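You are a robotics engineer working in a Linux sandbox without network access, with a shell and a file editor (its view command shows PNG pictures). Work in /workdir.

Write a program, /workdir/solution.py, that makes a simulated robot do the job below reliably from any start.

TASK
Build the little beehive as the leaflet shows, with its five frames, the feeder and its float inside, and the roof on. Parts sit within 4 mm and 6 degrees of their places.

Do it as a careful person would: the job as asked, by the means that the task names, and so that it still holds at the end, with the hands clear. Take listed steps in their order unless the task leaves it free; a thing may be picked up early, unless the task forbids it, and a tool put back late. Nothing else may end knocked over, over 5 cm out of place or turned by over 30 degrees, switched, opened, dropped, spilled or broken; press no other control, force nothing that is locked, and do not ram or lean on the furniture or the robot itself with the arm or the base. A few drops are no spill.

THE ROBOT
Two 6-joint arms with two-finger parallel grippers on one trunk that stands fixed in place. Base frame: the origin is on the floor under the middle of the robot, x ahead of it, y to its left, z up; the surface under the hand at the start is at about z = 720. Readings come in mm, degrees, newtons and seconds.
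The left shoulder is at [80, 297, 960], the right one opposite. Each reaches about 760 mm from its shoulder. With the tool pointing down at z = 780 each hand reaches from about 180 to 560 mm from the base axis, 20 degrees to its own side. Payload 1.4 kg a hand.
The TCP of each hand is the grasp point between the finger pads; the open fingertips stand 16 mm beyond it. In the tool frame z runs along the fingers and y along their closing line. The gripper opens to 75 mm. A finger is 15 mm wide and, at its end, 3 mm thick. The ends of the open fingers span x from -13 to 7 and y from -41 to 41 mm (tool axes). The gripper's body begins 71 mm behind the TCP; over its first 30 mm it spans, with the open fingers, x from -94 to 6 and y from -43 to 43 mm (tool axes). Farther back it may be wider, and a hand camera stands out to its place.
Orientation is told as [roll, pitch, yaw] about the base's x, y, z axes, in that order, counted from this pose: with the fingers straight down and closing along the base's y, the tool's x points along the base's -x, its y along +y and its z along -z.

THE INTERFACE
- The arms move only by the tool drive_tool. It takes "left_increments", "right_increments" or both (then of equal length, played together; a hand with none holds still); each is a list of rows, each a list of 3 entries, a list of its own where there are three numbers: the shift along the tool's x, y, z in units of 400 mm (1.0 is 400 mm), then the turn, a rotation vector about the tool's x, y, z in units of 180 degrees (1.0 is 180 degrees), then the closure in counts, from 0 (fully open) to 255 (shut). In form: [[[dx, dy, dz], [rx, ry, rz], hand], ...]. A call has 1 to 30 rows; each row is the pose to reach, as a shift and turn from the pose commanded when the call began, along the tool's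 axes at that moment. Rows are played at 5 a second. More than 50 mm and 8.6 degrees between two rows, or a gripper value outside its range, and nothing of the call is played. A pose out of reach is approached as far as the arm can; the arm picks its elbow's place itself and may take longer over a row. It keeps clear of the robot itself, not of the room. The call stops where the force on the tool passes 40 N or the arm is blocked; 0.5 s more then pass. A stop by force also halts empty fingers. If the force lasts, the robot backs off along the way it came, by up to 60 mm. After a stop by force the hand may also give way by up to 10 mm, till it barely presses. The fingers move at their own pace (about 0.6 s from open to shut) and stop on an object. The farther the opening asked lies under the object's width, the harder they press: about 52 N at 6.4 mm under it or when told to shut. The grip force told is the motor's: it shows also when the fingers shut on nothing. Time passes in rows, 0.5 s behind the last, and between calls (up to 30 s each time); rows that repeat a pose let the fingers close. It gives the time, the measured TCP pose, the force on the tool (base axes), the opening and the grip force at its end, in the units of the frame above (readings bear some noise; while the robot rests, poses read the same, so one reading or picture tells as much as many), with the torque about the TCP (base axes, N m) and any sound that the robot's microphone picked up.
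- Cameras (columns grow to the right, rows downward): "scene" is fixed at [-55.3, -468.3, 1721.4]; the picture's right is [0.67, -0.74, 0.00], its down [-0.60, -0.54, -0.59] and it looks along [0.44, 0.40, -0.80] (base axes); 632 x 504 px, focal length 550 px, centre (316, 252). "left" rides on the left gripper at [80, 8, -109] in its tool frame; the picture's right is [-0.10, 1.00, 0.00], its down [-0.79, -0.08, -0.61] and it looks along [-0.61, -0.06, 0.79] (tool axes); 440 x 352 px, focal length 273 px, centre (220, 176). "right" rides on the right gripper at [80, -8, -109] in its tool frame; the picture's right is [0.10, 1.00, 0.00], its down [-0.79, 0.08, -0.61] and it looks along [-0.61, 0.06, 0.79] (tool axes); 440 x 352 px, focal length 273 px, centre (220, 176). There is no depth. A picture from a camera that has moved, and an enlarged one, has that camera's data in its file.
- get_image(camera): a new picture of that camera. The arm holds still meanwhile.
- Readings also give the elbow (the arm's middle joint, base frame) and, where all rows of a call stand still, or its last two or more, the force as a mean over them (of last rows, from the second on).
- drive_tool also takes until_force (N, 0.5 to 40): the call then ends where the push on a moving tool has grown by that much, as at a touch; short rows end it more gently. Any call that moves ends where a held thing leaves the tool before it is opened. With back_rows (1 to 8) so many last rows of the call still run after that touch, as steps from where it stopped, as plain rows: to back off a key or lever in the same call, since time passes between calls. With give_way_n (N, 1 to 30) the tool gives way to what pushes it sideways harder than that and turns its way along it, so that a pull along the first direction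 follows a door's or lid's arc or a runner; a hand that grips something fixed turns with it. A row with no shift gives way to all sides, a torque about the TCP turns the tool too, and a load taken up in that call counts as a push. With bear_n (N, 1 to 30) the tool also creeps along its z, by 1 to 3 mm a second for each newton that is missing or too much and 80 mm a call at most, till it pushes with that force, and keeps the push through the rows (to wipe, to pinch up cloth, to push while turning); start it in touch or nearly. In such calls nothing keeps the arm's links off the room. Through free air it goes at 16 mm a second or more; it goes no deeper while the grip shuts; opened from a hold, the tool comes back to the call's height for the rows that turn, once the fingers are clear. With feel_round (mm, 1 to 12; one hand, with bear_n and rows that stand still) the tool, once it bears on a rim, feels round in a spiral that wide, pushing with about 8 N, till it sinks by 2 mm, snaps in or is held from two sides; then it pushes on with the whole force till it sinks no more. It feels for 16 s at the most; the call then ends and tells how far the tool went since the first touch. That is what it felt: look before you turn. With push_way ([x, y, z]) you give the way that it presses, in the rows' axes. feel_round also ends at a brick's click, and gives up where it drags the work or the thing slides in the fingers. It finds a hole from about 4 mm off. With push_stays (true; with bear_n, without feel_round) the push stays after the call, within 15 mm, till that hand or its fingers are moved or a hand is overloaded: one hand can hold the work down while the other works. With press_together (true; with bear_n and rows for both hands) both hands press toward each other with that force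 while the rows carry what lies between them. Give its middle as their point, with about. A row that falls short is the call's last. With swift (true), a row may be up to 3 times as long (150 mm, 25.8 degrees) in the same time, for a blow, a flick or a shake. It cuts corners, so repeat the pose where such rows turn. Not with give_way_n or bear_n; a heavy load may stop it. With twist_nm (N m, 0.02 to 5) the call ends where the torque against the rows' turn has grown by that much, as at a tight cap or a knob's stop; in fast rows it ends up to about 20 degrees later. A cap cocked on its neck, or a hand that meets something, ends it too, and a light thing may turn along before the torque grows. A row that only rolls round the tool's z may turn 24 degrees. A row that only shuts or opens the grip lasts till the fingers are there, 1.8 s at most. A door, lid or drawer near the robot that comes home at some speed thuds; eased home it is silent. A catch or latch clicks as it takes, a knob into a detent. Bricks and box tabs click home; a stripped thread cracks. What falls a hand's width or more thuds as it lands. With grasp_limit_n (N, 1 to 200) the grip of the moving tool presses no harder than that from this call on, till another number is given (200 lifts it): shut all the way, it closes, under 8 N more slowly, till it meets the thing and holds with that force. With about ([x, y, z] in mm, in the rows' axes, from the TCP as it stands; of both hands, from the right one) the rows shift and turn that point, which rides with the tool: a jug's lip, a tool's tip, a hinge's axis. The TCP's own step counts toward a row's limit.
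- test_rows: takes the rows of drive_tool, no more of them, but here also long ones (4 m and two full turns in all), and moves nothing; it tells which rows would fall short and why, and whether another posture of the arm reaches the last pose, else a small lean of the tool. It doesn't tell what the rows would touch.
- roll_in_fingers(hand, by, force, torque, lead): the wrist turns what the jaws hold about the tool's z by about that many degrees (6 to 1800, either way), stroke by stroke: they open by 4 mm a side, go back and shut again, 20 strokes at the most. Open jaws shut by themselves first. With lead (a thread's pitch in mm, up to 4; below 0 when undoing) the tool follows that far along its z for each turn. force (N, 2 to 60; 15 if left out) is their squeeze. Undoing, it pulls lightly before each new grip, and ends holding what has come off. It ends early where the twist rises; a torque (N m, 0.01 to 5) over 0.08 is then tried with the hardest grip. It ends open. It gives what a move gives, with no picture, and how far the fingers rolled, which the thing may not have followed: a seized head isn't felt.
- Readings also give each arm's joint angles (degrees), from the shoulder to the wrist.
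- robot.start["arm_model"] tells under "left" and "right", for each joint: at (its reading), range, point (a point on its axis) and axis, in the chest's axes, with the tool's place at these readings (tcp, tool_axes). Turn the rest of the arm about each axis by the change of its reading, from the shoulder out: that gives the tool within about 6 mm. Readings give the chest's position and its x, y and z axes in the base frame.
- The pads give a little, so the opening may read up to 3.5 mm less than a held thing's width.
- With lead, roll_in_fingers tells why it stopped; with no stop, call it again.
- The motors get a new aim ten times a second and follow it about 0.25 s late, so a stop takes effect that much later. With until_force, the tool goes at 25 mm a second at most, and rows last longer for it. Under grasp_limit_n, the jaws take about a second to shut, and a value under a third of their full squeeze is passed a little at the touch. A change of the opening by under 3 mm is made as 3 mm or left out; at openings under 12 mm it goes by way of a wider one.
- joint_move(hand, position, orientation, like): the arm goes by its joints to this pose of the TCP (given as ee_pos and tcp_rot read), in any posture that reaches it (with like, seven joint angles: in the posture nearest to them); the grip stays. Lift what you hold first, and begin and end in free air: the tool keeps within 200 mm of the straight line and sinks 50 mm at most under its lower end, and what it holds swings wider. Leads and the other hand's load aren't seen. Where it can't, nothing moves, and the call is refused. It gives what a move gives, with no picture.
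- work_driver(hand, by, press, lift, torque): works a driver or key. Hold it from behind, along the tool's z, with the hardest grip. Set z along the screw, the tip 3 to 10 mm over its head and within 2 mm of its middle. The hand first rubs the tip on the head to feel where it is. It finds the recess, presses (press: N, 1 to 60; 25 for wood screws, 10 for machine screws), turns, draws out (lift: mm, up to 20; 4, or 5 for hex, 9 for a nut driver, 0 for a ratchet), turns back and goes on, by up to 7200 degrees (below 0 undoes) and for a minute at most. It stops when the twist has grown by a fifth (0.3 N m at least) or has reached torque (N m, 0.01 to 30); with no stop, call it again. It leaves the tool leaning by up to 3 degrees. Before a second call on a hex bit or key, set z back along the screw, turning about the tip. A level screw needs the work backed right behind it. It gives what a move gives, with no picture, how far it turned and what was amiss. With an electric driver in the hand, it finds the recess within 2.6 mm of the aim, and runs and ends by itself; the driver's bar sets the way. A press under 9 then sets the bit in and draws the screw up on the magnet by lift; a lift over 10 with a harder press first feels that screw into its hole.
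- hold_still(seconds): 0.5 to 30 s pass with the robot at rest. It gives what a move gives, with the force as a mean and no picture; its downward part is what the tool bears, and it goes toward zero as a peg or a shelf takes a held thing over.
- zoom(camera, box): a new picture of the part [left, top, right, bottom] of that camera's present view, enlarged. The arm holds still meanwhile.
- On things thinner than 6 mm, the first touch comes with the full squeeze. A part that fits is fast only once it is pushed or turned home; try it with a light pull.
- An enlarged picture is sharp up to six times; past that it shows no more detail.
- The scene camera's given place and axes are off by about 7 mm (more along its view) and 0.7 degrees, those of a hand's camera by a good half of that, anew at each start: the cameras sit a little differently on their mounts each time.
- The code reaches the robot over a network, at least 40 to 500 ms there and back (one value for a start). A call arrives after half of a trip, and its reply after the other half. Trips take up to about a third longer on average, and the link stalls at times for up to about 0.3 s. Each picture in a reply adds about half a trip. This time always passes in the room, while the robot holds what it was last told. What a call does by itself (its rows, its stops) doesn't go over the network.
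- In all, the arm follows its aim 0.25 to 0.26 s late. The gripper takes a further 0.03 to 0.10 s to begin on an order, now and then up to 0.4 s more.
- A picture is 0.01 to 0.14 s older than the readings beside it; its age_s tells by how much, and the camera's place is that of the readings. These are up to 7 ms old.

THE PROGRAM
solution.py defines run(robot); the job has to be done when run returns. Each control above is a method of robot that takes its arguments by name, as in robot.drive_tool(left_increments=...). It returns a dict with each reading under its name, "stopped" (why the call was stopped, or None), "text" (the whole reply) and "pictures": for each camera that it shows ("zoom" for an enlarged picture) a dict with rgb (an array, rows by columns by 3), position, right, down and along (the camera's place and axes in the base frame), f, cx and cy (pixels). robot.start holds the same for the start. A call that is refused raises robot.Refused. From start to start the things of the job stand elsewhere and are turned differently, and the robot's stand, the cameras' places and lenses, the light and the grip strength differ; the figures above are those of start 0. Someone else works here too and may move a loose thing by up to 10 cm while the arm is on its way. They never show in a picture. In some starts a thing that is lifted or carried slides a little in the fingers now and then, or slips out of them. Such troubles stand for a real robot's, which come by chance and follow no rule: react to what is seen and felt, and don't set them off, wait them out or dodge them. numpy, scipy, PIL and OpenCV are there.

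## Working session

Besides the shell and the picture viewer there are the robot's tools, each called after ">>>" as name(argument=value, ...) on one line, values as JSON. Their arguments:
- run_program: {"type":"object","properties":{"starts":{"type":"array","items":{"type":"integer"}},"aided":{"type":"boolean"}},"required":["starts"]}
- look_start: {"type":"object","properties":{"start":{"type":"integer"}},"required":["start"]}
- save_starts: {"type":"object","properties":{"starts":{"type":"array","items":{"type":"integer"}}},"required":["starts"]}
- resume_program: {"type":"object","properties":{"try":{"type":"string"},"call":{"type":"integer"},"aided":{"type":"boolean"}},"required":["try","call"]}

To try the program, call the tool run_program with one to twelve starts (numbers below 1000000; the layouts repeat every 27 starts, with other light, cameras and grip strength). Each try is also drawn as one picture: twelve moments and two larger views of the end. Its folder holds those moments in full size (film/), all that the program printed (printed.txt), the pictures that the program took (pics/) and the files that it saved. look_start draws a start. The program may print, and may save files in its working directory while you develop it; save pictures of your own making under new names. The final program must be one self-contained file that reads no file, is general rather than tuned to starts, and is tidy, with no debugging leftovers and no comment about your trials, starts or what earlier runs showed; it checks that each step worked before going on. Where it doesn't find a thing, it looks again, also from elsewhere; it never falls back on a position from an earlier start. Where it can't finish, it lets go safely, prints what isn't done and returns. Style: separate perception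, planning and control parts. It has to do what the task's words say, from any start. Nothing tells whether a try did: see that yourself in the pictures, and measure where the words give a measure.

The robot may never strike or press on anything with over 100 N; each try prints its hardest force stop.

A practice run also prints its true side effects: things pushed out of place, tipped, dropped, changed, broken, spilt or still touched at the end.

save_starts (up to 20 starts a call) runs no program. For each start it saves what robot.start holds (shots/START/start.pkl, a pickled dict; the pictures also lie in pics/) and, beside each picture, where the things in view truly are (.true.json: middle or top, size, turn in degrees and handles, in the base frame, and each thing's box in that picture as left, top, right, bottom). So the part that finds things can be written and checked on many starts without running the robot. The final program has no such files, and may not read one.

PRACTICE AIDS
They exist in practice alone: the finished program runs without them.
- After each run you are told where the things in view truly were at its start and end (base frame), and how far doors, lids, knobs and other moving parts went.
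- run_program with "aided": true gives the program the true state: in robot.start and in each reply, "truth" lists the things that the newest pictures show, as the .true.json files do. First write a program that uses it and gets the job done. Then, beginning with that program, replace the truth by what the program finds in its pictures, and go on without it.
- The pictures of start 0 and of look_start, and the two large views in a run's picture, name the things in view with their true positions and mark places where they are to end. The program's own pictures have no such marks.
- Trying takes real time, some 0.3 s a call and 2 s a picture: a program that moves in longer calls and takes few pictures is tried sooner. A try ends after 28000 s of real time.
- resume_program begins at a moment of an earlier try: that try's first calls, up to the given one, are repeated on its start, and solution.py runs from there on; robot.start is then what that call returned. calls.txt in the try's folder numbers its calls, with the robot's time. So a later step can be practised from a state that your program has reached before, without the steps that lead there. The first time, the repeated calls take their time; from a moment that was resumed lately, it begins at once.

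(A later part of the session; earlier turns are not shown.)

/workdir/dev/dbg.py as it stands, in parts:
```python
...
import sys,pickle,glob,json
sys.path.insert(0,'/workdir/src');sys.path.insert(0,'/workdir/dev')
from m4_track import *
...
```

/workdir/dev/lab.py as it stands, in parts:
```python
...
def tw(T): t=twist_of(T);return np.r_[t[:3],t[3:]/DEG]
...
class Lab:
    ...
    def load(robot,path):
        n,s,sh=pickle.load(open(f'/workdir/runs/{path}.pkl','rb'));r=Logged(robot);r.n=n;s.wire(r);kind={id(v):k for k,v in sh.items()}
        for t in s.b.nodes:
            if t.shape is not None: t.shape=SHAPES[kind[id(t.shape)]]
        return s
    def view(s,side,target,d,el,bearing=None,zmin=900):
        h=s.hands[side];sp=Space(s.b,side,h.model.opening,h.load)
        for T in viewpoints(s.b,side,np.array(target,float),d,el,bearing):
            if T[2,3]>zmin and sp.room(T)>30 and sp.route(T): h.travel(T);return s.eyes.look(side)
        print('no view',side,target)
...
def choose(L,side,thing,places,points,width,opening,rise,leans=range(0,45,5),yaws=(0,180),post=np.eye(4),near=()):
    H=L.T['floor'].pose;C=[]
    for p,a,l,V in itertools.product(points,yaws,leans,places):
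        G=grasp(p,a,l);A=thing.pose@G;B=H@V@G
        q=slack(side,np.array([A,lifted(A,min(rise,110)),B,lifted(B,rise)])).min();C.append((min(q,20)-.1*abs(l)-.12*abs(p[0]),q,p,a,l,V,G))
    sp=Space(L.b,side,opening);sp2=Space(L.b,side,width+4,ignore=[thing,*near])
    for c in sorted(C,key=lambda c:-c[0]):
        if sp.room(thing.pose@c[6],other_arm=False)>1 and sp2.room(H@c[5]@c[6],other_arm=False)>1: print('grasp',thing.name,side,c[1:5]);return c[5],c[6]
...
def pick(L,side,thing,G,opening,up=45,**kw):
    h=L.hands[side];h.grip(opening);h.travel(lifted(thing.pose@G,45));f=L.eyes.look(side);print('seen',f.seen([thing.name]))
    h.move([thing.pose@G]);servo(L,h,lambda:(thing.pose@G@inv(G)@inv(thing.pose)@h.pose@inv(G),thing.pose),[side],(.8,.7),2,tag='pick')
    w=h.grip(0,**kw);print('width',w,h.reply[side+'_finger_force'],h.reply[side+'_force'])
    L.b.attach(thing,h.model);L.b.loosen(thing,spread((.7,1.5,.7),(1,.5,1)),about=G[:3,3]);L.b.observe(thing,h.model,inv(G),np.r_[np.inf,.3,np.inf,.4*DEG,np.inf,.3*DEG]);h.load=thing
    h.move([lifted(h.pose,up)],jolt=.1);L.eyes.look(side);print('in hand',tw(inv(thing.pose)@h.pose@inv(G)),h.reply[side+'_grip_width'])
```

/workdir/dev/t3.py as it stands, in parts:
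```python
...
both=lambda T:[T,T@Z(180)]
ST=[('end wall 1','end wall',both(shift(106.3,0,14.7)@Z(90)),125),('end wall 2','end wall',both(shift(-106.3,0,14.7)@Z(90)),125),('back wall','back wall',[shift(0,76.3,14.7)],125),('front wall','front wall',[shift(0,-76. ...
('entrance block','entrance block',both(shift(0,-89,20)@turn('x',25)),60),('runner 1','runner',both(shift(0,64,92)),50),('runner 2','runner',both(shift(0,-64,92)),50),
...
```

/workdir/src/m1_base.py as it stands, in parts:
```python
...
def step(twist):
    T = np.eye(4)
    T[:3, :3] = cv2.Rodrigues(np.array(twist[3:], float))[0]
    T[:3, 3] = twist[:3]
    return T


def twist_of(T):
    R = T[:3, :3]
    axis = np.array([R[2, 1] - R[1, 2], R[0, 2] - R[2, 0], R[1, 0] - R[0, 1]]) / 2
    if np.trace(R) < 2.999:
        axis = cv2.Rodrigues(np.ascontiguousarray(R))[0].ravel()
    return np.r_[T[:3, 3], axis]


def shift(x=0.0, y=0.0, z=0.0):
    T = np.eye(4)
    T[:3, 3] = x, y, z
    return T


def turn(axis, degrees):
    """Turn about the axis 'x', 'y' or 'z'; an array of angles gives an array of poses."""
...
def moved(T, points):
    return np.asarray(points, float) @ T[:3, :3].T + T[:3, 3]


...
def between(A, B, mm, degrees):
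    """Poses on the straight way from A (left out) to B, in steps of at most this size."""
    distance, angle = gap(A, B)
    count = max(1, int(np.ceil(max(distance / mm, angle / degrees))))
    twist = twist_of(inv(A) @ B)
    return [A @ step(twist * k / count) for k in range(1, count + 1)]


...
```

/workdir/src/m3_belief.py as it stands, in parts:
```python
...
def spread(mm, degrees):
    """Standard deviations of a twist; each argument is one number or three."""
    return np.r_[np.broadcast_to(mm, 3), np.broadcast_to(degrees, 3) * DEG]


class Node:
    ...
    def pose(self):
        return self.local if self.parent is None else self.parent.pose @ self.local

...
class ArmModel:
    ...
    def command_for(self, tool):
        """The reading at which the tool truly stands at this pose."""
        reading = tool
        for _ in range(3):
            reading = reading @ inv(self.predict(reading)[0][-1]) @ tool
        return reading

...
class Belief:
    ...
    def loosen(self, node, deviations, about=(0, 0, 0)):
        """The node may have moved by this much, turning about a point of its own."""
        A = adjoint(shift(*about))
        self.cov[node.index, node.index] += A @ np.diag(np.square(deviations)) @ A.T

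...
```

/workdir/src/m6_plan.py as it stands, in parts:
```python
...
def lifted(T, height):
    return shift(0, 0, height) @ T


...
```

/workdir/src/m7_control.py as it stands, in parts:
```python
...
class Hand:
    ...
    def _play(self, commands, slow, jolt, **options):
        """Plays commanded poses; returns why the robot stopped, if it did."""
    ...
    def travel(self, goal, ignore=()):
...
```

>>> resume_program(try="012_start6", call=83)

```text
start 6: the program ran to its end; ended at 220 s after 49 calls; force stops 0; side effects: none; picture: runs/013_start6/film.png
truly, at the start (base frame, mm): hive floor middle [373.0, 181.0, 785.0], turned -91.0 degrees; hive end wall middle [375.0, 580.0, 785.0], turned -90.0 degrees; hive end wall middle [375.0, 543.0, 785.0], turned -90.0 degrees; hive front wall middle [375.0, 500.0, 785.0], turned 0.0 degrees; hive back wall middle [375.0, 447.0, 785.0], turned 0.0 degrees; notched runner middle [375.0, 403.0, 743.0], turned 0.0 degrees; notched runner middle [375.0, 370.0, 743.0], turned 0.0 degrees; comb frame middle [405.0, 28.0, 774.0], turned -90.0 degrees; comb frame middle [405.0, -12.0, 774.0], turned -90.0 degrees; comb frame middle [405.0, -52.0, 774.0], turned -90.0 degrees; comb frame middle [405.0, -92.0, 774.0], turned -90.0 degrees; comb frame middle [405.0, -132.0, 774.0], turned -90.0 degrees; syrup feeder middle [405.0, -172.0, 774.0], turned -90.0 degrees; feeder float middle [211.0, -1.0, 726.0], turned 29.0 degrees; entrance block middle [187.0, 105.0, 735.0], turned 57.0 degrees; crown board middle [370.0, 747.0, 734.0], turned 31.0 degrees
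truly, at the end (base frame, mm): hive floor middle [352.0, 204.0, 785.0], turned -124.0 degrees; hive end wall middle [375.0, 580.0, 785.0], turned -90.0 degrees; hive end wall middle [374.0, 543.0, 785.0], turned -90.0 degrees; hive front wall middle [375.0, 500.0, 785.0], turned 0.0 degrees; hive back wall middle [375.0, 447.0, 785.0], turned 0.0 degrees; notched runner middle [375.0, 403.0, 743.0], turned 0.0 degrees; notched runner middle [375.0, 370.0, 743.0], turned 0.0 degrees; comb frame middle [405.0, 28.0, 774.0], turned -90.0 degrees; comb frame middle [405.0, -12.0, 774.0], turned -90.0 degrees; comb frame middle [405.0, -52.0, 774.0], turned -90.0 degrees; comb frame middle [405.0, -92.0, 774.0], turned -90.0 degrees; comb frame middle [405.0, -132.0, 774.0], turned -90.0 degrees; syrup feeder middle [405.0, -172.0, 774.0], turned -90.0 degrees; feeder float middle [211.0, -1.0, 726.0], turned 29.0 degrees; entrance block middle [187.0, 105.0, 735.0], turned 57.0 degrees; crown board middle [370.0, 747.0, 734.0], turned 31.0 degrees
 -1.23] dq [ 0.05  0.12  0.14 -0.3  -0.13  0.24] [-1.3, 1.0, -0.3]
step1 cmd [0. 0. 0.] read-cmd [ 0.71  0.28 -1.43] dq [ 0.02  0.04  0.28 -0.36 -0.11  0.3 ] [0.1, 0.4, 1.3]
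step2 cmd [0.  0.  0.6] read-cmd [ 0.51 -0.32 -2.03] dq [-0.09  0.08  0.37 -0.49 -0.11  0.3 ] [-1.9, 1.7, -1.9]
step2 cmd [0.  0.  1.2] read-cmd [ 0.71 -0.22 -1.63] dq [-0.05  0.11  0.25 -0.4  -0.13  0.24] [-2.0, 2.0, -0.8]
step2 cmd [0.  0.  1.8] read-cmd [ 1.11 -0.42 -1.43] dq [-0.04  0.11  0.21 -0.45 -0.13  0.25] [-2.8, 2.6, -1.1]
step2 cmd [0.  0.  2.4] read-cmd [ 1.01 -0.52 -1.93] dq [-0.06  0.1   0.33 -0.57 -0.14  0.23] [0.2, 0.3, -0.4]
step2 cmd [0.  0.  1.8] read-cmd [ 1.01 -0.52 -1.43] dq [-0.06  0.11  0.21 -0.45 -0.14  0.23] [0.0, 0.6, -0.3]
step2 cmd [0.  0.  1.2] read-cmd [ 0.41 -0.42 -1.43] dq [-0.11  0.08  0.23 -0.36 -0.12  0.27] [0.0, -0.5, 0.8]
step2 cmd [0.  0.  0.6] read-cmd [-0.69  0.48 -2.03] dq [-0.14  0.06  0.39 -0.17 -0.19  0.23] [3.2, -1.6, 0.8]
step2 cmd [0. 0. 0.] read-cmd [-0.29  0.88 -1.63] dq [-0.04  0.08  0.28 -0.08 -0.19  0.23] [-0.1, 0.0, 0.2]
dither cmd [ 0.55 -0.92 -1.84] read-cmd [ 0.97  0.4  -1.99] dq [ 0.07  0.16  0.27 -0.37 -0.11  0.25] [-2.4, 1.9, -0.9]
dither cmd [-1.93  1.25  1.65] read-cmd [ 0.55 -0.07 -2.28] dq [-0.04  0.15  0.35 -0.43 -0.14  0.14] [-0.1, -0.8, -1.4]
dither cmd [0.43 0.92 0.17] read-cmd [ 0.79 -0.14 -1.8 ] dq [-0.02  0.21  0.17 -0.31 -0.15  0.07] [-0.1, -1.1, -1.2]
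dither cmd [ 1.74  1.26 -1.99] read-cmd [ 0.07 -0.08 -1.74] dq [-0.14  0.09  0.29 -0.3  -0.26  0.04] [0.0, 0.1, -1.2]
dither cmd [ 1.43 -1.87  0.92] read-cmd [ 1.09 -0.05 -1.15] dq [ 0.02  0.15  0.09 -0.28 -0.13  0.2 ] [0.4, -0.9, 0.6]
dither cmd [-1.3   1.45  0.17] read-cmd [ 1.21 -0.57 -1.7 ] dq [-0.03  0.34  0.   -0.27 -0.13  0.15] [0.0, 0.7, -1.2]
from above cmd [-0.8  -0.31 -1.89] read-cmd [-0.48  0.69 -1.34] dq [-0.04  0.06  0.23 -0.03 -0.07  0.33] [2.9, -2.0, 1.0]
from above cmd [-1.5   0.68  0.59] read-cmd [-0.28  0.9  -0.72] dq [-0.04  0.08  0.07  0.13 -0.19  0.23] [1.4, -1.7, 1.7]
from above cmd [ 0.46 -0.47  1.99] read-cmd [ 0.25  0.85 -0.02] dq [ 0.06  0.08 -0.09  0.17 -0.1   0.24] [-0.8, -1.1, 1.2]
from above cmd [1.92 0.74 0.6 ] read-cmd [ 0.09  0.04 -0.53] dq [-0.06  0.17 -0.08  0.08 -0.17 -0.08] [0.2, 0.0, 1.4]
from above cmd [ 0.75 -0.44 -1.46] read-cmd [ 0.06  0.53 -1.17] dq [-0.05  0.19  0.04  0.05 -0.22  0.13] [0.8, 0.1, 1.4]
from above cmd [ 0.89  0.1  -0.76] read-cmd [-0.47  1.18 -1.77] dq [-0.01  0.1   0.28  0.   -0.22  0.06] [3.5, -2.4, 1.0]
```

```bash
cat /workdir/runs/013_start6/printed.txt | head -14;  cat /workdir/runs/013_start6/calls.txt | tail -n +83 | head -14
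```

```text
start cmd [0. 0. 0.] read-cmd [ 1.01 -1.02 -2.23] dq [-0.12  0.36  0.09 -0.39 -0.13  0.17] [-2.7, 2.3, -1.8]
hold cmd [0. 0. 0.] read-cmd [ 1.21 -1.22 -1.93] dq [-0.12  0.43 -0.05 -0.31 -0.13  0.16] [-1.5, 1.7, -0.9]
hold cmd [0. 0. 0.] read-cmd [ 1.21 -1.32 -1.83] dq [-0.13  0.44 -0.09 -0.29 -0.13  0.15] [-1.9, 1.9, -0.5]
hold cmd [0. 0. 0.] read-cmd [ 1.31 -1.32 -1.83] dq [-0.13  0.36  0.   -0.4  -0.14  0.16] [-1.1, 1.2, -1.0]
zero1 cmd [0. 0. 0.] read-cmd [ 1.31 -1.32 -1.83] dq [-0.13  0.36  0.   -0.4  -0.14  0.16] [-1.4, 1.4, -0.3]
zero1 cmd [0. 0. 0.] read-cmd [ 1.31 -1.32 -1.83] dq [-0.13  0.36  0.   -0.4  -0.14  0.16] [-0.7, 2.6, -0.8]
zero1 cmd [0. 0. 0.] read-cmd [ 1.31 -1.42 -1.83] dq [-0.14  0.38 -0.01 -0.4  -0.15  0.14] [-1.5, 1.4, -0.6]
zero1 cmd [0. 0. 0.] read-cmd [ 1.31 -1.42 -1.73] dq [-0.14  0.38 -0.04 -0.38 -0.15  0.14] [-0.7, 1.0, -0.7]
zero1 cmd [0. 0. 0.] read-cmd [ 1.31 -1.42 -1.73] dq [-0.14  0.38 -0.04 -0.38 -0.15  0.14] [-1.7, 1.8, -0.4]
zero10 cmd [0. 0. 0.] read-cmd [ 1.41 -1.42 -1.73] dq [-0.13  0.4  -0.06 -0.37 -0.14  0.15] [-0.4, 0.5, -0.2]
zero10 cmd [0. 0. 0.] read-cmd [ 1.41 -1.42 -1.73] dq [-0.13  0.4  -0.06 -0.37 -0.14  0.15] [-1.4, 1.1, -0.2]
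zero10 cmd [0. 0. 0.] read-cmd [ 1.41 -1.42 -1.83] dq [-0.13  0.4  -0.03 -0.4  -0.14  0.15] [-0.2, 1.7, -0.5]
zero10 cmd [0. 0. 0.] read-cmd [ 1.41 -1.52 -1.83] dq [-0.14  0.5  -0.16 -0.28 -0.14  0.14] [-1.0, 0.9, 0.9]
step0 cmd [0.6 0.  0. ] read-cmd [ 0.51 -1.22 -2.03] dq [-0.2   0.31  0.11 -0.34 -0.17 -0.01] [3.1, -2.8, 1.1]
83 136.7 s zoom
84 138.0 s drive_tool
85 139.9 s hold_still
86 141.8 s hold_still
87 143.7 s hold_still
88 144.9 s drive_tool
89 146.0 s drive_tool
90 147.1 s drive_tool
91 148.2 s drive_tool
92 149.3 s drive_tool
93 152.3 s drive_tool
94 155.2 s drive_tool
95 158.1 s drive_tool
96 161.0 s drive_tool
```

View /workdir/runs/013_start6/film.png

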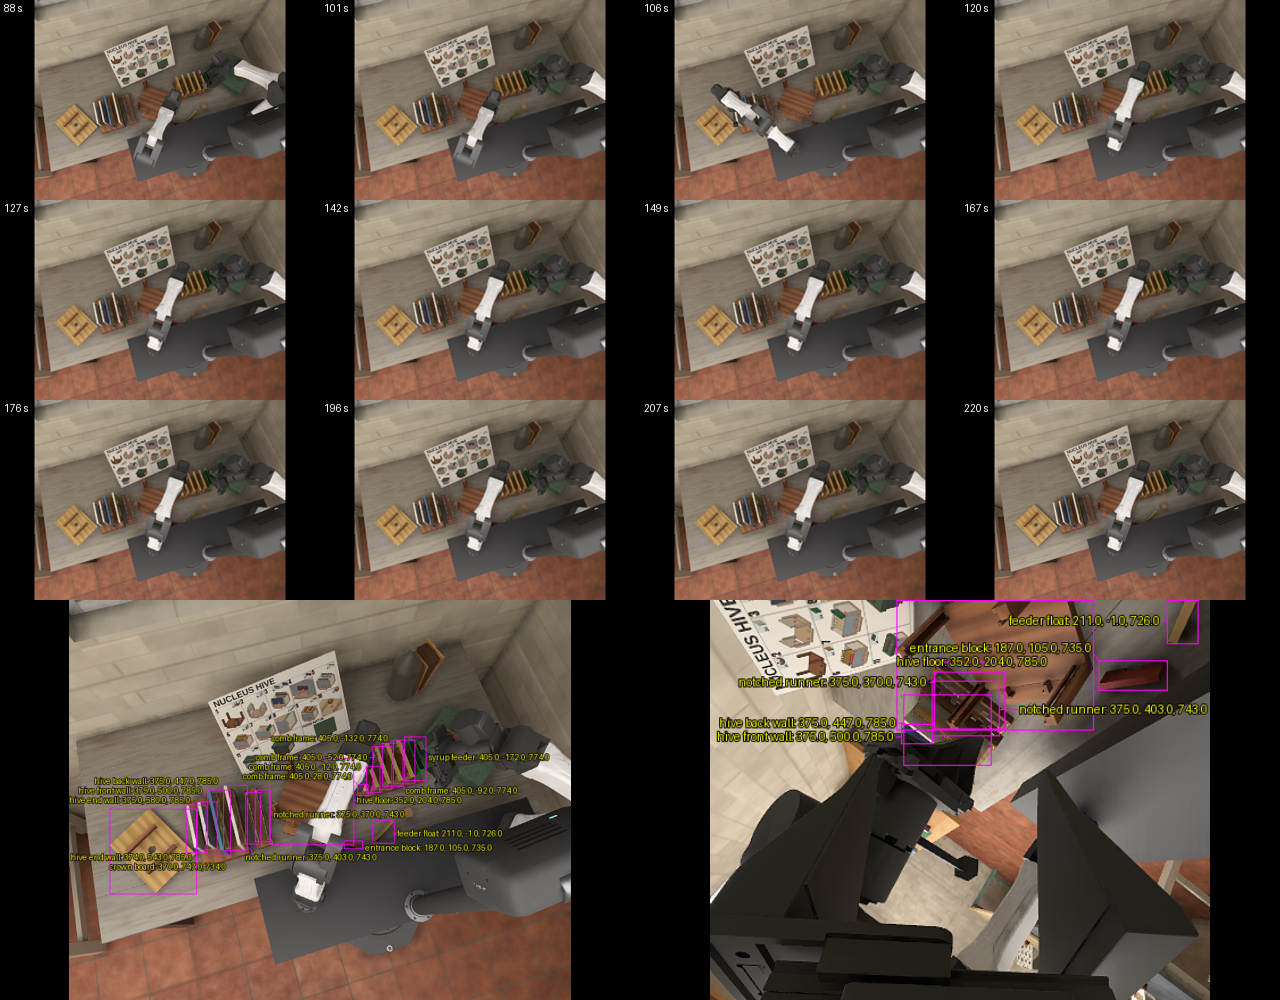

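```bash
cd /workdir/runs; paste <(sed -n 48,66p 012_start6/calls.txt) <(sed -n 48,66p 013_start6/calls.txt); sed -n 15,31p 013_start6/printed.txt
```

```text
48 87.2 s drive_tool	48 87.2 s drive_tool
49 87.6 s get_image	49 87.6 s get_image
50 88.3 s get_image	50 88.3 s get_image
51 95.6 s drive_tool	51 95.6 s drive_tool
52 98.5 s drive_tool	52 98.5 s drive_tool
53 99.0 s get_image	53 99.0 s get_image
54 100.8 s drive_tool	54 100.8 s drive_tool
55 106.0 s drive_tool	55 106.0 s drive_tool
56 106.4 s get_image	56 106.4 s get_image
57 108.4 s drive_tool	57 108.4 s drive_tool
58 108.8 s get_image	58 108.8 s get_image
59 110.6 s drive_tool	59 110.6 s drive_tool
60 112.3 s drive_tool	60 112.6 s drive_tool
61 112.8 s get_image	61 113.0 s get_image
62 119.4 s drive_tool	62 119.5 s drive_tool
63 119.8 s get_image	63 120.0 s get_image
64 120.5 s zoom	64 120.7 s zoom
65 121.2 s zoom	65 121.4 s zoom
66 122.6 s drive_tool	66 122.8 s drive_tool
step0 cmd [1.2 0.  0. ] read-cmd [ 1.01 -0.22 -2.03] dq [-0.    0.25  0.17 -0.36 -0.15  0.08] [-1.7, 1.6, -0.6]
step0 cmd [1.8 0.  0. ] read-cmd [ 0.41 -0.22 -2.03] dq [-0.07  0.15  0.28 -0.37 -0.16  0.01] [-1.3, 0.3, -1.8]
step0 cmd [2.4 0.  0. ] read-cmd [ 1.01 -0.12 -1.13] dq [-0.    0.06  0.19 -0.38 -0.19 -0.01] [-2.4, 2.2, -2.2]
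step0 cmd [1.8 0.  0. ] read-cmd [ 1.41 -0.72 -0.83] dq [-0.04  0.21 -0.05 -0.29 -0.18  0.05] [-0.4, -0.5, -0.2]
step0 cmd [1.2 0.  0. ] read-cmd [ 1.91 -0.72 -0.83] dq [ 0.02  0.3  -0.15 -0.28 -0.17  0.1 ] [-0.3, -0.1, -0.1]
step0 cmd [0.6 0.  0. ] read-cmd [ 0.81 -0.12 -2.33] dq [-0.01  0.3   0.19 -0.32 -0.12  0.17] [2.3, -1.2, 0.5]
step0 cmd [0. 0. 0.] read-cmd [ 1.41 -0.12 -2.43] dq [ 0.06  0.4   0.09 -0.33 -0.1   0.24] [1.9, -1.2, 0.6]
step1 cmd [0.  0.6 0. ] read-cmd [ 1.31 -0.72 -2.43] dq [-0.03  0.46  0.02 -0.32 -0.12  0.15] [2.5, -1.5, 0.5]
step1 cmd [0.  1.2 0. ] read-cmd [ 0.91  0.48 -2.43] dq [ 0.09  0.33  0.17 -0.23 -0.13  0.07] [1.8, -2.4, 1.3]
step1 cmd [0.  1.8 0. ] read-cmd [ 0.91 -0.02 -2.43] dq [ 0.03  0.4   0.09 -0.22 -0.14  0.01] [1.8, -2.7, 1.6]
step1 cmd [0.  2.4 0. ] read-cmd [ 1.51 -0.22 -1.73] dq [ 0.06  0.44 -0.11 -0.16 -0.15  0.04] [2.5, -2.7, 0.5]
step1 cmd [0.  1.8 0. ] read-cmd [ 1.31  0.28 -2.03] dq [ 0.05  0.34  0.07 -0.23 -0.25  0.04] [2.0, -2.2, 1.5]
step1 cmd [0.  1.2 0. ] read-cmd [ 0.41  0.38 -2.23] dq [-0.03  0.17  0.31 -0.3  -0.25  0.05] [0.9, -1.3, 1.1]
step1 cmd [0.  0.6 0. ] read-cmd [ 1.11  0.18 -1.23] dq [ 0.05  0.12  0.14 -0.3  -0.13  0.24] [-1.3, 1.0, -0.3]
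step1 cmd [0. 0. 0.] read-cmd [ 0.71  0.28 -1.43] dq [ 0.02  0.04  0.28 -0.36 -0.11  0.3 ] [0.1, 0.4, 1.3]
step2 cmd [0.  0.  0.6] read-cmd [ 0.51 -0.32 -2.03] dq [-0.09  0.08  0.37 -0.49 -0.11  0.3 ] [-1.9, 1.7, -1.9]
step2 cmd [0.  0.  1.2] read-cmd [ 0.71 -0.22 -1.63] dq [-0.05  0.11  0.25 -0.4  -0.13  0.24] [-2.0, 2.0, -0.8]
```

```bash
cat > /workdir/solution.py <<'E'
import sys; sys.path.insert(0,'/workdir/dev')
from lab import *
def run(robot):
    L=Lab.load(robot,'011_start6/slid')
    h=L.hands['left'];fl=L.T['floor'];w=L.T['end wall 1']
    P=shift(END_WALL_X,0,FLOOR_TOP)@turn('z',90)
    V,G=choose(L,'left',w,[P,P@turn('z',180)],[(x,0,95) for x in (0,20,-20)],10,28,125)
    L.view('right',moved(fl.pose,(0,0,150)),500,35,zmin=930)
    pick(L,'left',w,G,28);print(h.reply['text'][-300:])
    if h.model.opening<5: return
    h.travel(lifted(fl.pose@V,130)@inv(w.local))
    around=lambda:np.r_[moved(w.pose,w.shape.corners),moved(fl.pose,fl.shape.corners[1::2])]
    def look():
        L.eyes.look('left');L.eyes.look('right',around());return tw(inv(lifted(fl.pose@V,115))@w.pose)
    look();bias=np.eye(4)
    def cmd(T): return bias@h.model.command_for(fl.pose@V@shift(0,0,115)@T@inv(w.local))
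    for mode,ey,ez in [('none',0,0),('none',0,0),('none',1.2,0)]+[(m,*e) for e in ((1.5,0),(-2,0),(0,.8),(1.5,-.8)) for m in ('wig','feel')]:
        O=shift(0,ey,0)@turn('z',ez)
        for k in range(2):
            h._play([cmd(shift(0,0,z)@O) for z in (10,10,8,6,4,3)],True,0);e=look()
            bias=fl.pose@V@shift(0,0,115)@step(.8*(twist_of(shift(0,0,3)@O)-e*[1,1,1,DEG,DEG,DEG])*[1,1,0,0,0,1])@inv(fl.pose@V@shift(0,0,115))@bias
        F=fl.pose;z0=h.model.reading[2,3];t0=h.reply['time']
        if mode=='none': st=h._play([cmd(shift(0,0,z)@O) for z in (1,-1,-3,-5,-7)],True,.1)
        elif mode=='wig':
            st=h._play([cmd(shift(0,a*np.sin(k*np.pi/3),2-8*min(1,k/24))@turn('z',.35*a*np.sin(k*np.pi/4.5))@O) for k,a in enumerate(np.r_[np.linspace(1,3.5,22),3.5,3.5,3,2,1,0,0])],True,.1)
        else:
            st=h._play([h.command],True,.1,bear_n=6,feel_round=4,push_way=(-h.command[2,:3]).tolist());print(h.reply['text'][-260:].replace('\n','|'));h.command=h.model.reading
        L.b.loosen(fl,spread((1,1,0),(0,0,.5)));L.b.loosen(w,spread((.3,.1,.3),(.2,.3,.1)),about=G[:3,3]);e2=look()
        print(mode,'before',e,'after',e2,'dz %.1f'%(h.model.reading[2,3]-z0),st,h.reply['left_force'],'floor',tw(inv(F)@fl.pose)[[0,1,5]],'%.1fs'%(h.reply['time']-t0))
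        h._play(between(h.command,lifted(h.command,12-e2[2]),10,3),True,.1);L.b.loosen(fl,spread((1,1,0),(0,0,.5)));look()
    print('in hand',tw(inv(w.pose)@h.pose@inv(G)))
E
```

```text
(no output)
```

>>> resume_program(try="011_start6", call=50)

```text
start 6: the program ran to its end; ended at 329 s after 146 calls; force stops 0; side effects: hv end1 is still touched; picture: runs/014_start6/film.png
truly, at the start (base frame, mm): hive floor middle [373.0, 181.0, 785.0], turned -91.0 degrees; hive end wall middle [375.0, 580.0, 785.0], turned -90.0 degrees; hive end wall middle [375.0, 543.0, 785.0], turned -90.0 degrees; hive front wall middle [375.0, 500.0, 785.0], turned 0.0 degrees; hive back wall middle [375.0, 447.0, 785.0], turned 0.0 degrees; notched runner middle [375.0, 403.0, 743.0], turned 0.0 degrees; notched runner middle [375.0, 370.0, 743.0], turned 0.0 degrees; comb frame middle [405.0, 28.0, 774.0], turned -90.0 degrees; comb frame middle [405.0, -12.0, 774.0], turned -90.0 degrees; comb frame middle [405.0, -52.0, 774.0], turned -90.0 degrees; comb frame middle [405.0, -92.0, 774.0], turned -90.0 degrees; comb frame middle [405.0, -132.0, 774.0], turned -90.0 degrees; syrup feeder middle [405.0, -172.0, 774.0], turned -90.0 degrees; feeder float middle [211.0, -1.0, 726.0], turned 29.0 degrees; entrance block middle [187.0, 105.0, 735.0], turned 57.0 degrees; crown board middle [370.0, 747.0, 734.0], turned 31.0 degrees
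truly, at the end (base frame, mm): hive floor middle [354.0, 205.0, 785.0], turned -127.0 degrees; hive end wall middle [375.0, 580.0, 785.0], turned -90.0 degrees; hive end wall middle [308.0, 107.0, 911.0], turned -127.0 degrees; hive front wall middle [375.0, 500.0, 785.0], turned 0.0 degrees; hive back wall middle [375.0, 447.0, 785.0], turned 0.0 degrees; notched runner middle [375.0, 403.0, 743.0], turned 0.0 degrees; notched runner middle [375.0, 370.0, 743.0], turned 0.0 degrees; comb frame middle [405.0, 28.0, 774.0], turned -90.0 degrees; comb frame middle [405.0, -12.0, 774.0], turned -90.0 degrees; comb frame middle [405.0, -52.0, 774.0], turned -90.0 degrees; comb frame middle [405.0, -92.0, 774.0], turned -90.0 degrees; comb frame middle [405.0, -132.0, 774.0], turned -90.0 degrees; syrup feeder middle [405.0, -172.0, 774.0], turned -90.0 degrees; feeder float middle [211.0, -1.0, 726.0], turned 29.0 degrees; entrance block middle [187.0, 105.0, 735.0], turned 57.0 degrees; crown board middle [370.0, 747.0, 734.0], turned 31.0 degrees
e before [-1.86  0.21  2.25  0.2   0.55 -0.23] after [ 1.1   0.78 -5.86  0.24  0.21 -0.16] dz -8.5 None [0.7, -1.1, 0.8] floor [-0.06  0.09 -0.02] 3.3s
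wig before [0.33 2.05 3.64 0.22 0.24 0.01] after [-1.19  0.69 -7.64 -0.23  0.4  -0.27] dz -10.8 None [1.7, -1.9, 0.6] floor [0.01 0.04 0.05] 8.2s
ight_joint angles: [41.7, -15.6, 0.0, 96.3, 59.5, 77.1, -64.5]|right_elbow: [21.8, -334.0, 1213.8]|left joints allow a turn about the tool's z of: [130.0, -110.0]|chest position: [0.0, 0.1, 959.9]|chest axes: [[1.0, 0.0, 0.0], [0.0, 1.0, 0.0], [0.0, 0.0, 1.0]]
feel before [-0.2   1.23  3.89 -0.27  0.28 -0.02] after [  0.29   0.09 -75.99  -0.54  -0.05  -0.06] dz -79.6 None [-0.4, -1.2, 0.5] floor [-0.22  0.06  0.06] 14.3s
wig before [-0.67 -1.41  1.52  0.2   0.16  0.16] after [ 0.78 -4.07  0.41  0.27 -0.13  0.48] dz -2.8 None [-2.9, 3.7, 14.0] floor [-0.15  0.12  0.01] 8.2s
ight_joint angles: [41.7, -15.6, 0.0, 96.3, 59.5, 77.1, -64.6]|right_elbow: [21.8, -334.0, 1213.8]|left joints allow a turn about the tool's z of: [130.0, -110.0]|chest position: [0.0, 0.1, 959.9]|chest axes: [[1.0, 0.0, 0.0], [0.0, 1.0, 0.0], [0.0, 0.0, 1.0]]
feel before [ 0.35 -1.68  1.41  0.38  0.12  0.17] after [  1.34   0.68 -77.67   0.67  -0.1    0.05] dz -79.1 None [-0.2, -0.5, 1.2] floor [-0.09 -0.02 -0.01] 14.3s
wig before [2.07 0.49 3.03 0.14 0.01 0.23] after [-0.17 -1.55 -2.86  0.07  2.52  1.05] dz -6.6 None [3.4, -1.1, 8.7] floor [0.01 0.01 0.  ] 8.3s
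6]|right_elbow: [21.8, -334.0, 1213.8]|left joints allow a turn about the tool's z of: [130.0, -110.0]|the left tool went since the first touch: [0.5, 1.2, -75.8]|chest position: [0.0, 0.1, 959.9]|chest axes: [[1.0, 0.0, 0.0], [0.0, 1.0, 0.0], [0.0, 0.0, 1.0]]
feel before [ 1.17 -1.23  2.8  -0.    0.28  0.88] after [  0.61   0.38 -76.81   0.4    1.1    0.25] dz -79.3 None [-0.7, -0.1, 1.0] floor [-0.09 -0.12  0.01] 10.9s
wig before [ 0.57  1.33  3.31 -0.41  0.1  -0.44] after [ 1.17  0.75 -7.52 -0.59 -0.02 -0.31] dz -10.6 None [1.9, -1.1, -0.2] floor [ 0.02  0.2  -0.5 ] 8.2s
6]|right_elbow: [21.8, -334.0, 1213.8]|left joints allow a turn about the tool's z of: [120.0, -120.0]|the left tool went since the first touch: [0.3, 1.0, -81.2]|chest position: [0.0, 0.1, 959.9]|chest axes: [[1.0, 0.0, 0.0], [0.0, 1.0, 0.0], [0.0, 0.0, 1.0]]
feel before [-0.09  0.63  5.42 -0.47  0.03 -0.7 ] after [  4.51  -2.33 -77.46  -1.37  -1.31  -0.28] dz -81.0 None [-1.0, -0.6, 1.3] floor [-1.37  0.49 -1.73] 10.8s
in hand [ 6.93  1.03  5.37  0.76 -3.82 -0.28]
```

```bash
head -14 /workdir/runs/014_start6/printed.txt
```

```text
grasp end wall 1 left (np.float64(19.57560213996885), (0, 0, 95), 0, 10)
seen (np.float64(0.7664369481030359), np.int64(77))
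  pick err [ 0.46  0.01  2.03  0.1  -0.13 -0.19] read-cmd [-0.51 -0.23 -1.83]
width 9.2 56.1 [0.5, 0.5, 2.2]
in hand [ 0.24 -0.08  1.75  0.2  -0.11 -0.08] 9.2
rip_width: 75.1
right_finger_force: 0.0
right_joint angles: [41.7, -15.6, 0.0, 96.3, 59.4, 77.1, -64.4]
right_elbow: [21.8, -334.0, 1213.8]
left joints allow a turn about the tool's z of: [80.0, -160.0]
chest position: [0.0, 0.1, 959.9]
chest axes: [[1.0, 0.0, 0.0], [0.0, 1.0, 0.0], [0.0, 0.0, 1.0]]
none before [-0.39  0.28  3.08  0.12  0.16  0.05] after [-1.3   0.52 -6.78  0.21  0.34  0.09] dz -10.1 None [0.3, -0.5, 0.6] floor [-0.08  0.07 -0.04] 3.3s
none before [0.95 0.51 4.41 0.26 0.09 0.12] after [-0.36  0.31 -6.97  0.15  0.25 -0.2 ] dz -10.9 None [1.5, -0.8, 1.1] floor [ 0.17  0.08 -0.  ] 3.4s
```

```bash
cd /workdir; ls; ls src dev runs; wc -l src/* dev/*.py
```

```text
dev
pics
runs
shots
solution.py
src
start0
tools_montage.py
v
dev:
P.json
__pycache__
ba.py
col.pkl
colstat.py
dbg.py
fing.py
groups.pkl
k2.py
k3.py
kfit.py
kin0.py
lab.py
meas.py
ov.py
pgeo.py
rec.py
room.py
sheet.py
show.py
t1.py
t2.py
t3.py
t4.py
t5.py
track.py

runs:
002_start0
003_start0
004_start0
005_start0
006_start1
006_start5
006_start6
006_start8
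007_start6
008_start6
009_start5
010_start6
011_start6
012_start6
013_start6
014_start6

src:
__pycache__
m1_base.py
m2_shapes.py
m3_belief.py
m4_track.py
m5_search.py
m6_plan.py
m7_control.py
      0 src/__pycache__
    141 src/m1_base.py
    176 src/m2_shapes.py
    179 src/m3_belief.py
    235 src/m4_track.py
    179 src/m5_search.py
    123 src/m6_plan.py
     63 src/m7_control.py
     54 dev/ba.py
     21 dev/colstat.py
     31 dev/dbg.py
      9 dev/fing.py
      8 dev/k2.py
     47 dev/k3.py
     16 dev/kfit.py
     50 dev/kin0.py
     67 dev/lab.py
    143 dev/meas.py
      5 dev/ov.py
     39 dev/pgeo.py
     45 dev/rec.py
     14 dev/room.py
     12 dev/sheet.py
      7 dev/show.py
     15 dev/t1.py
     25 dev/t2.py
     31 dev/t3.py
     11 dev/t4.py
     19 dev/t5.py
     12 dev/track.py
   1777 totalwc: src/__pycache__: Is a directory
```

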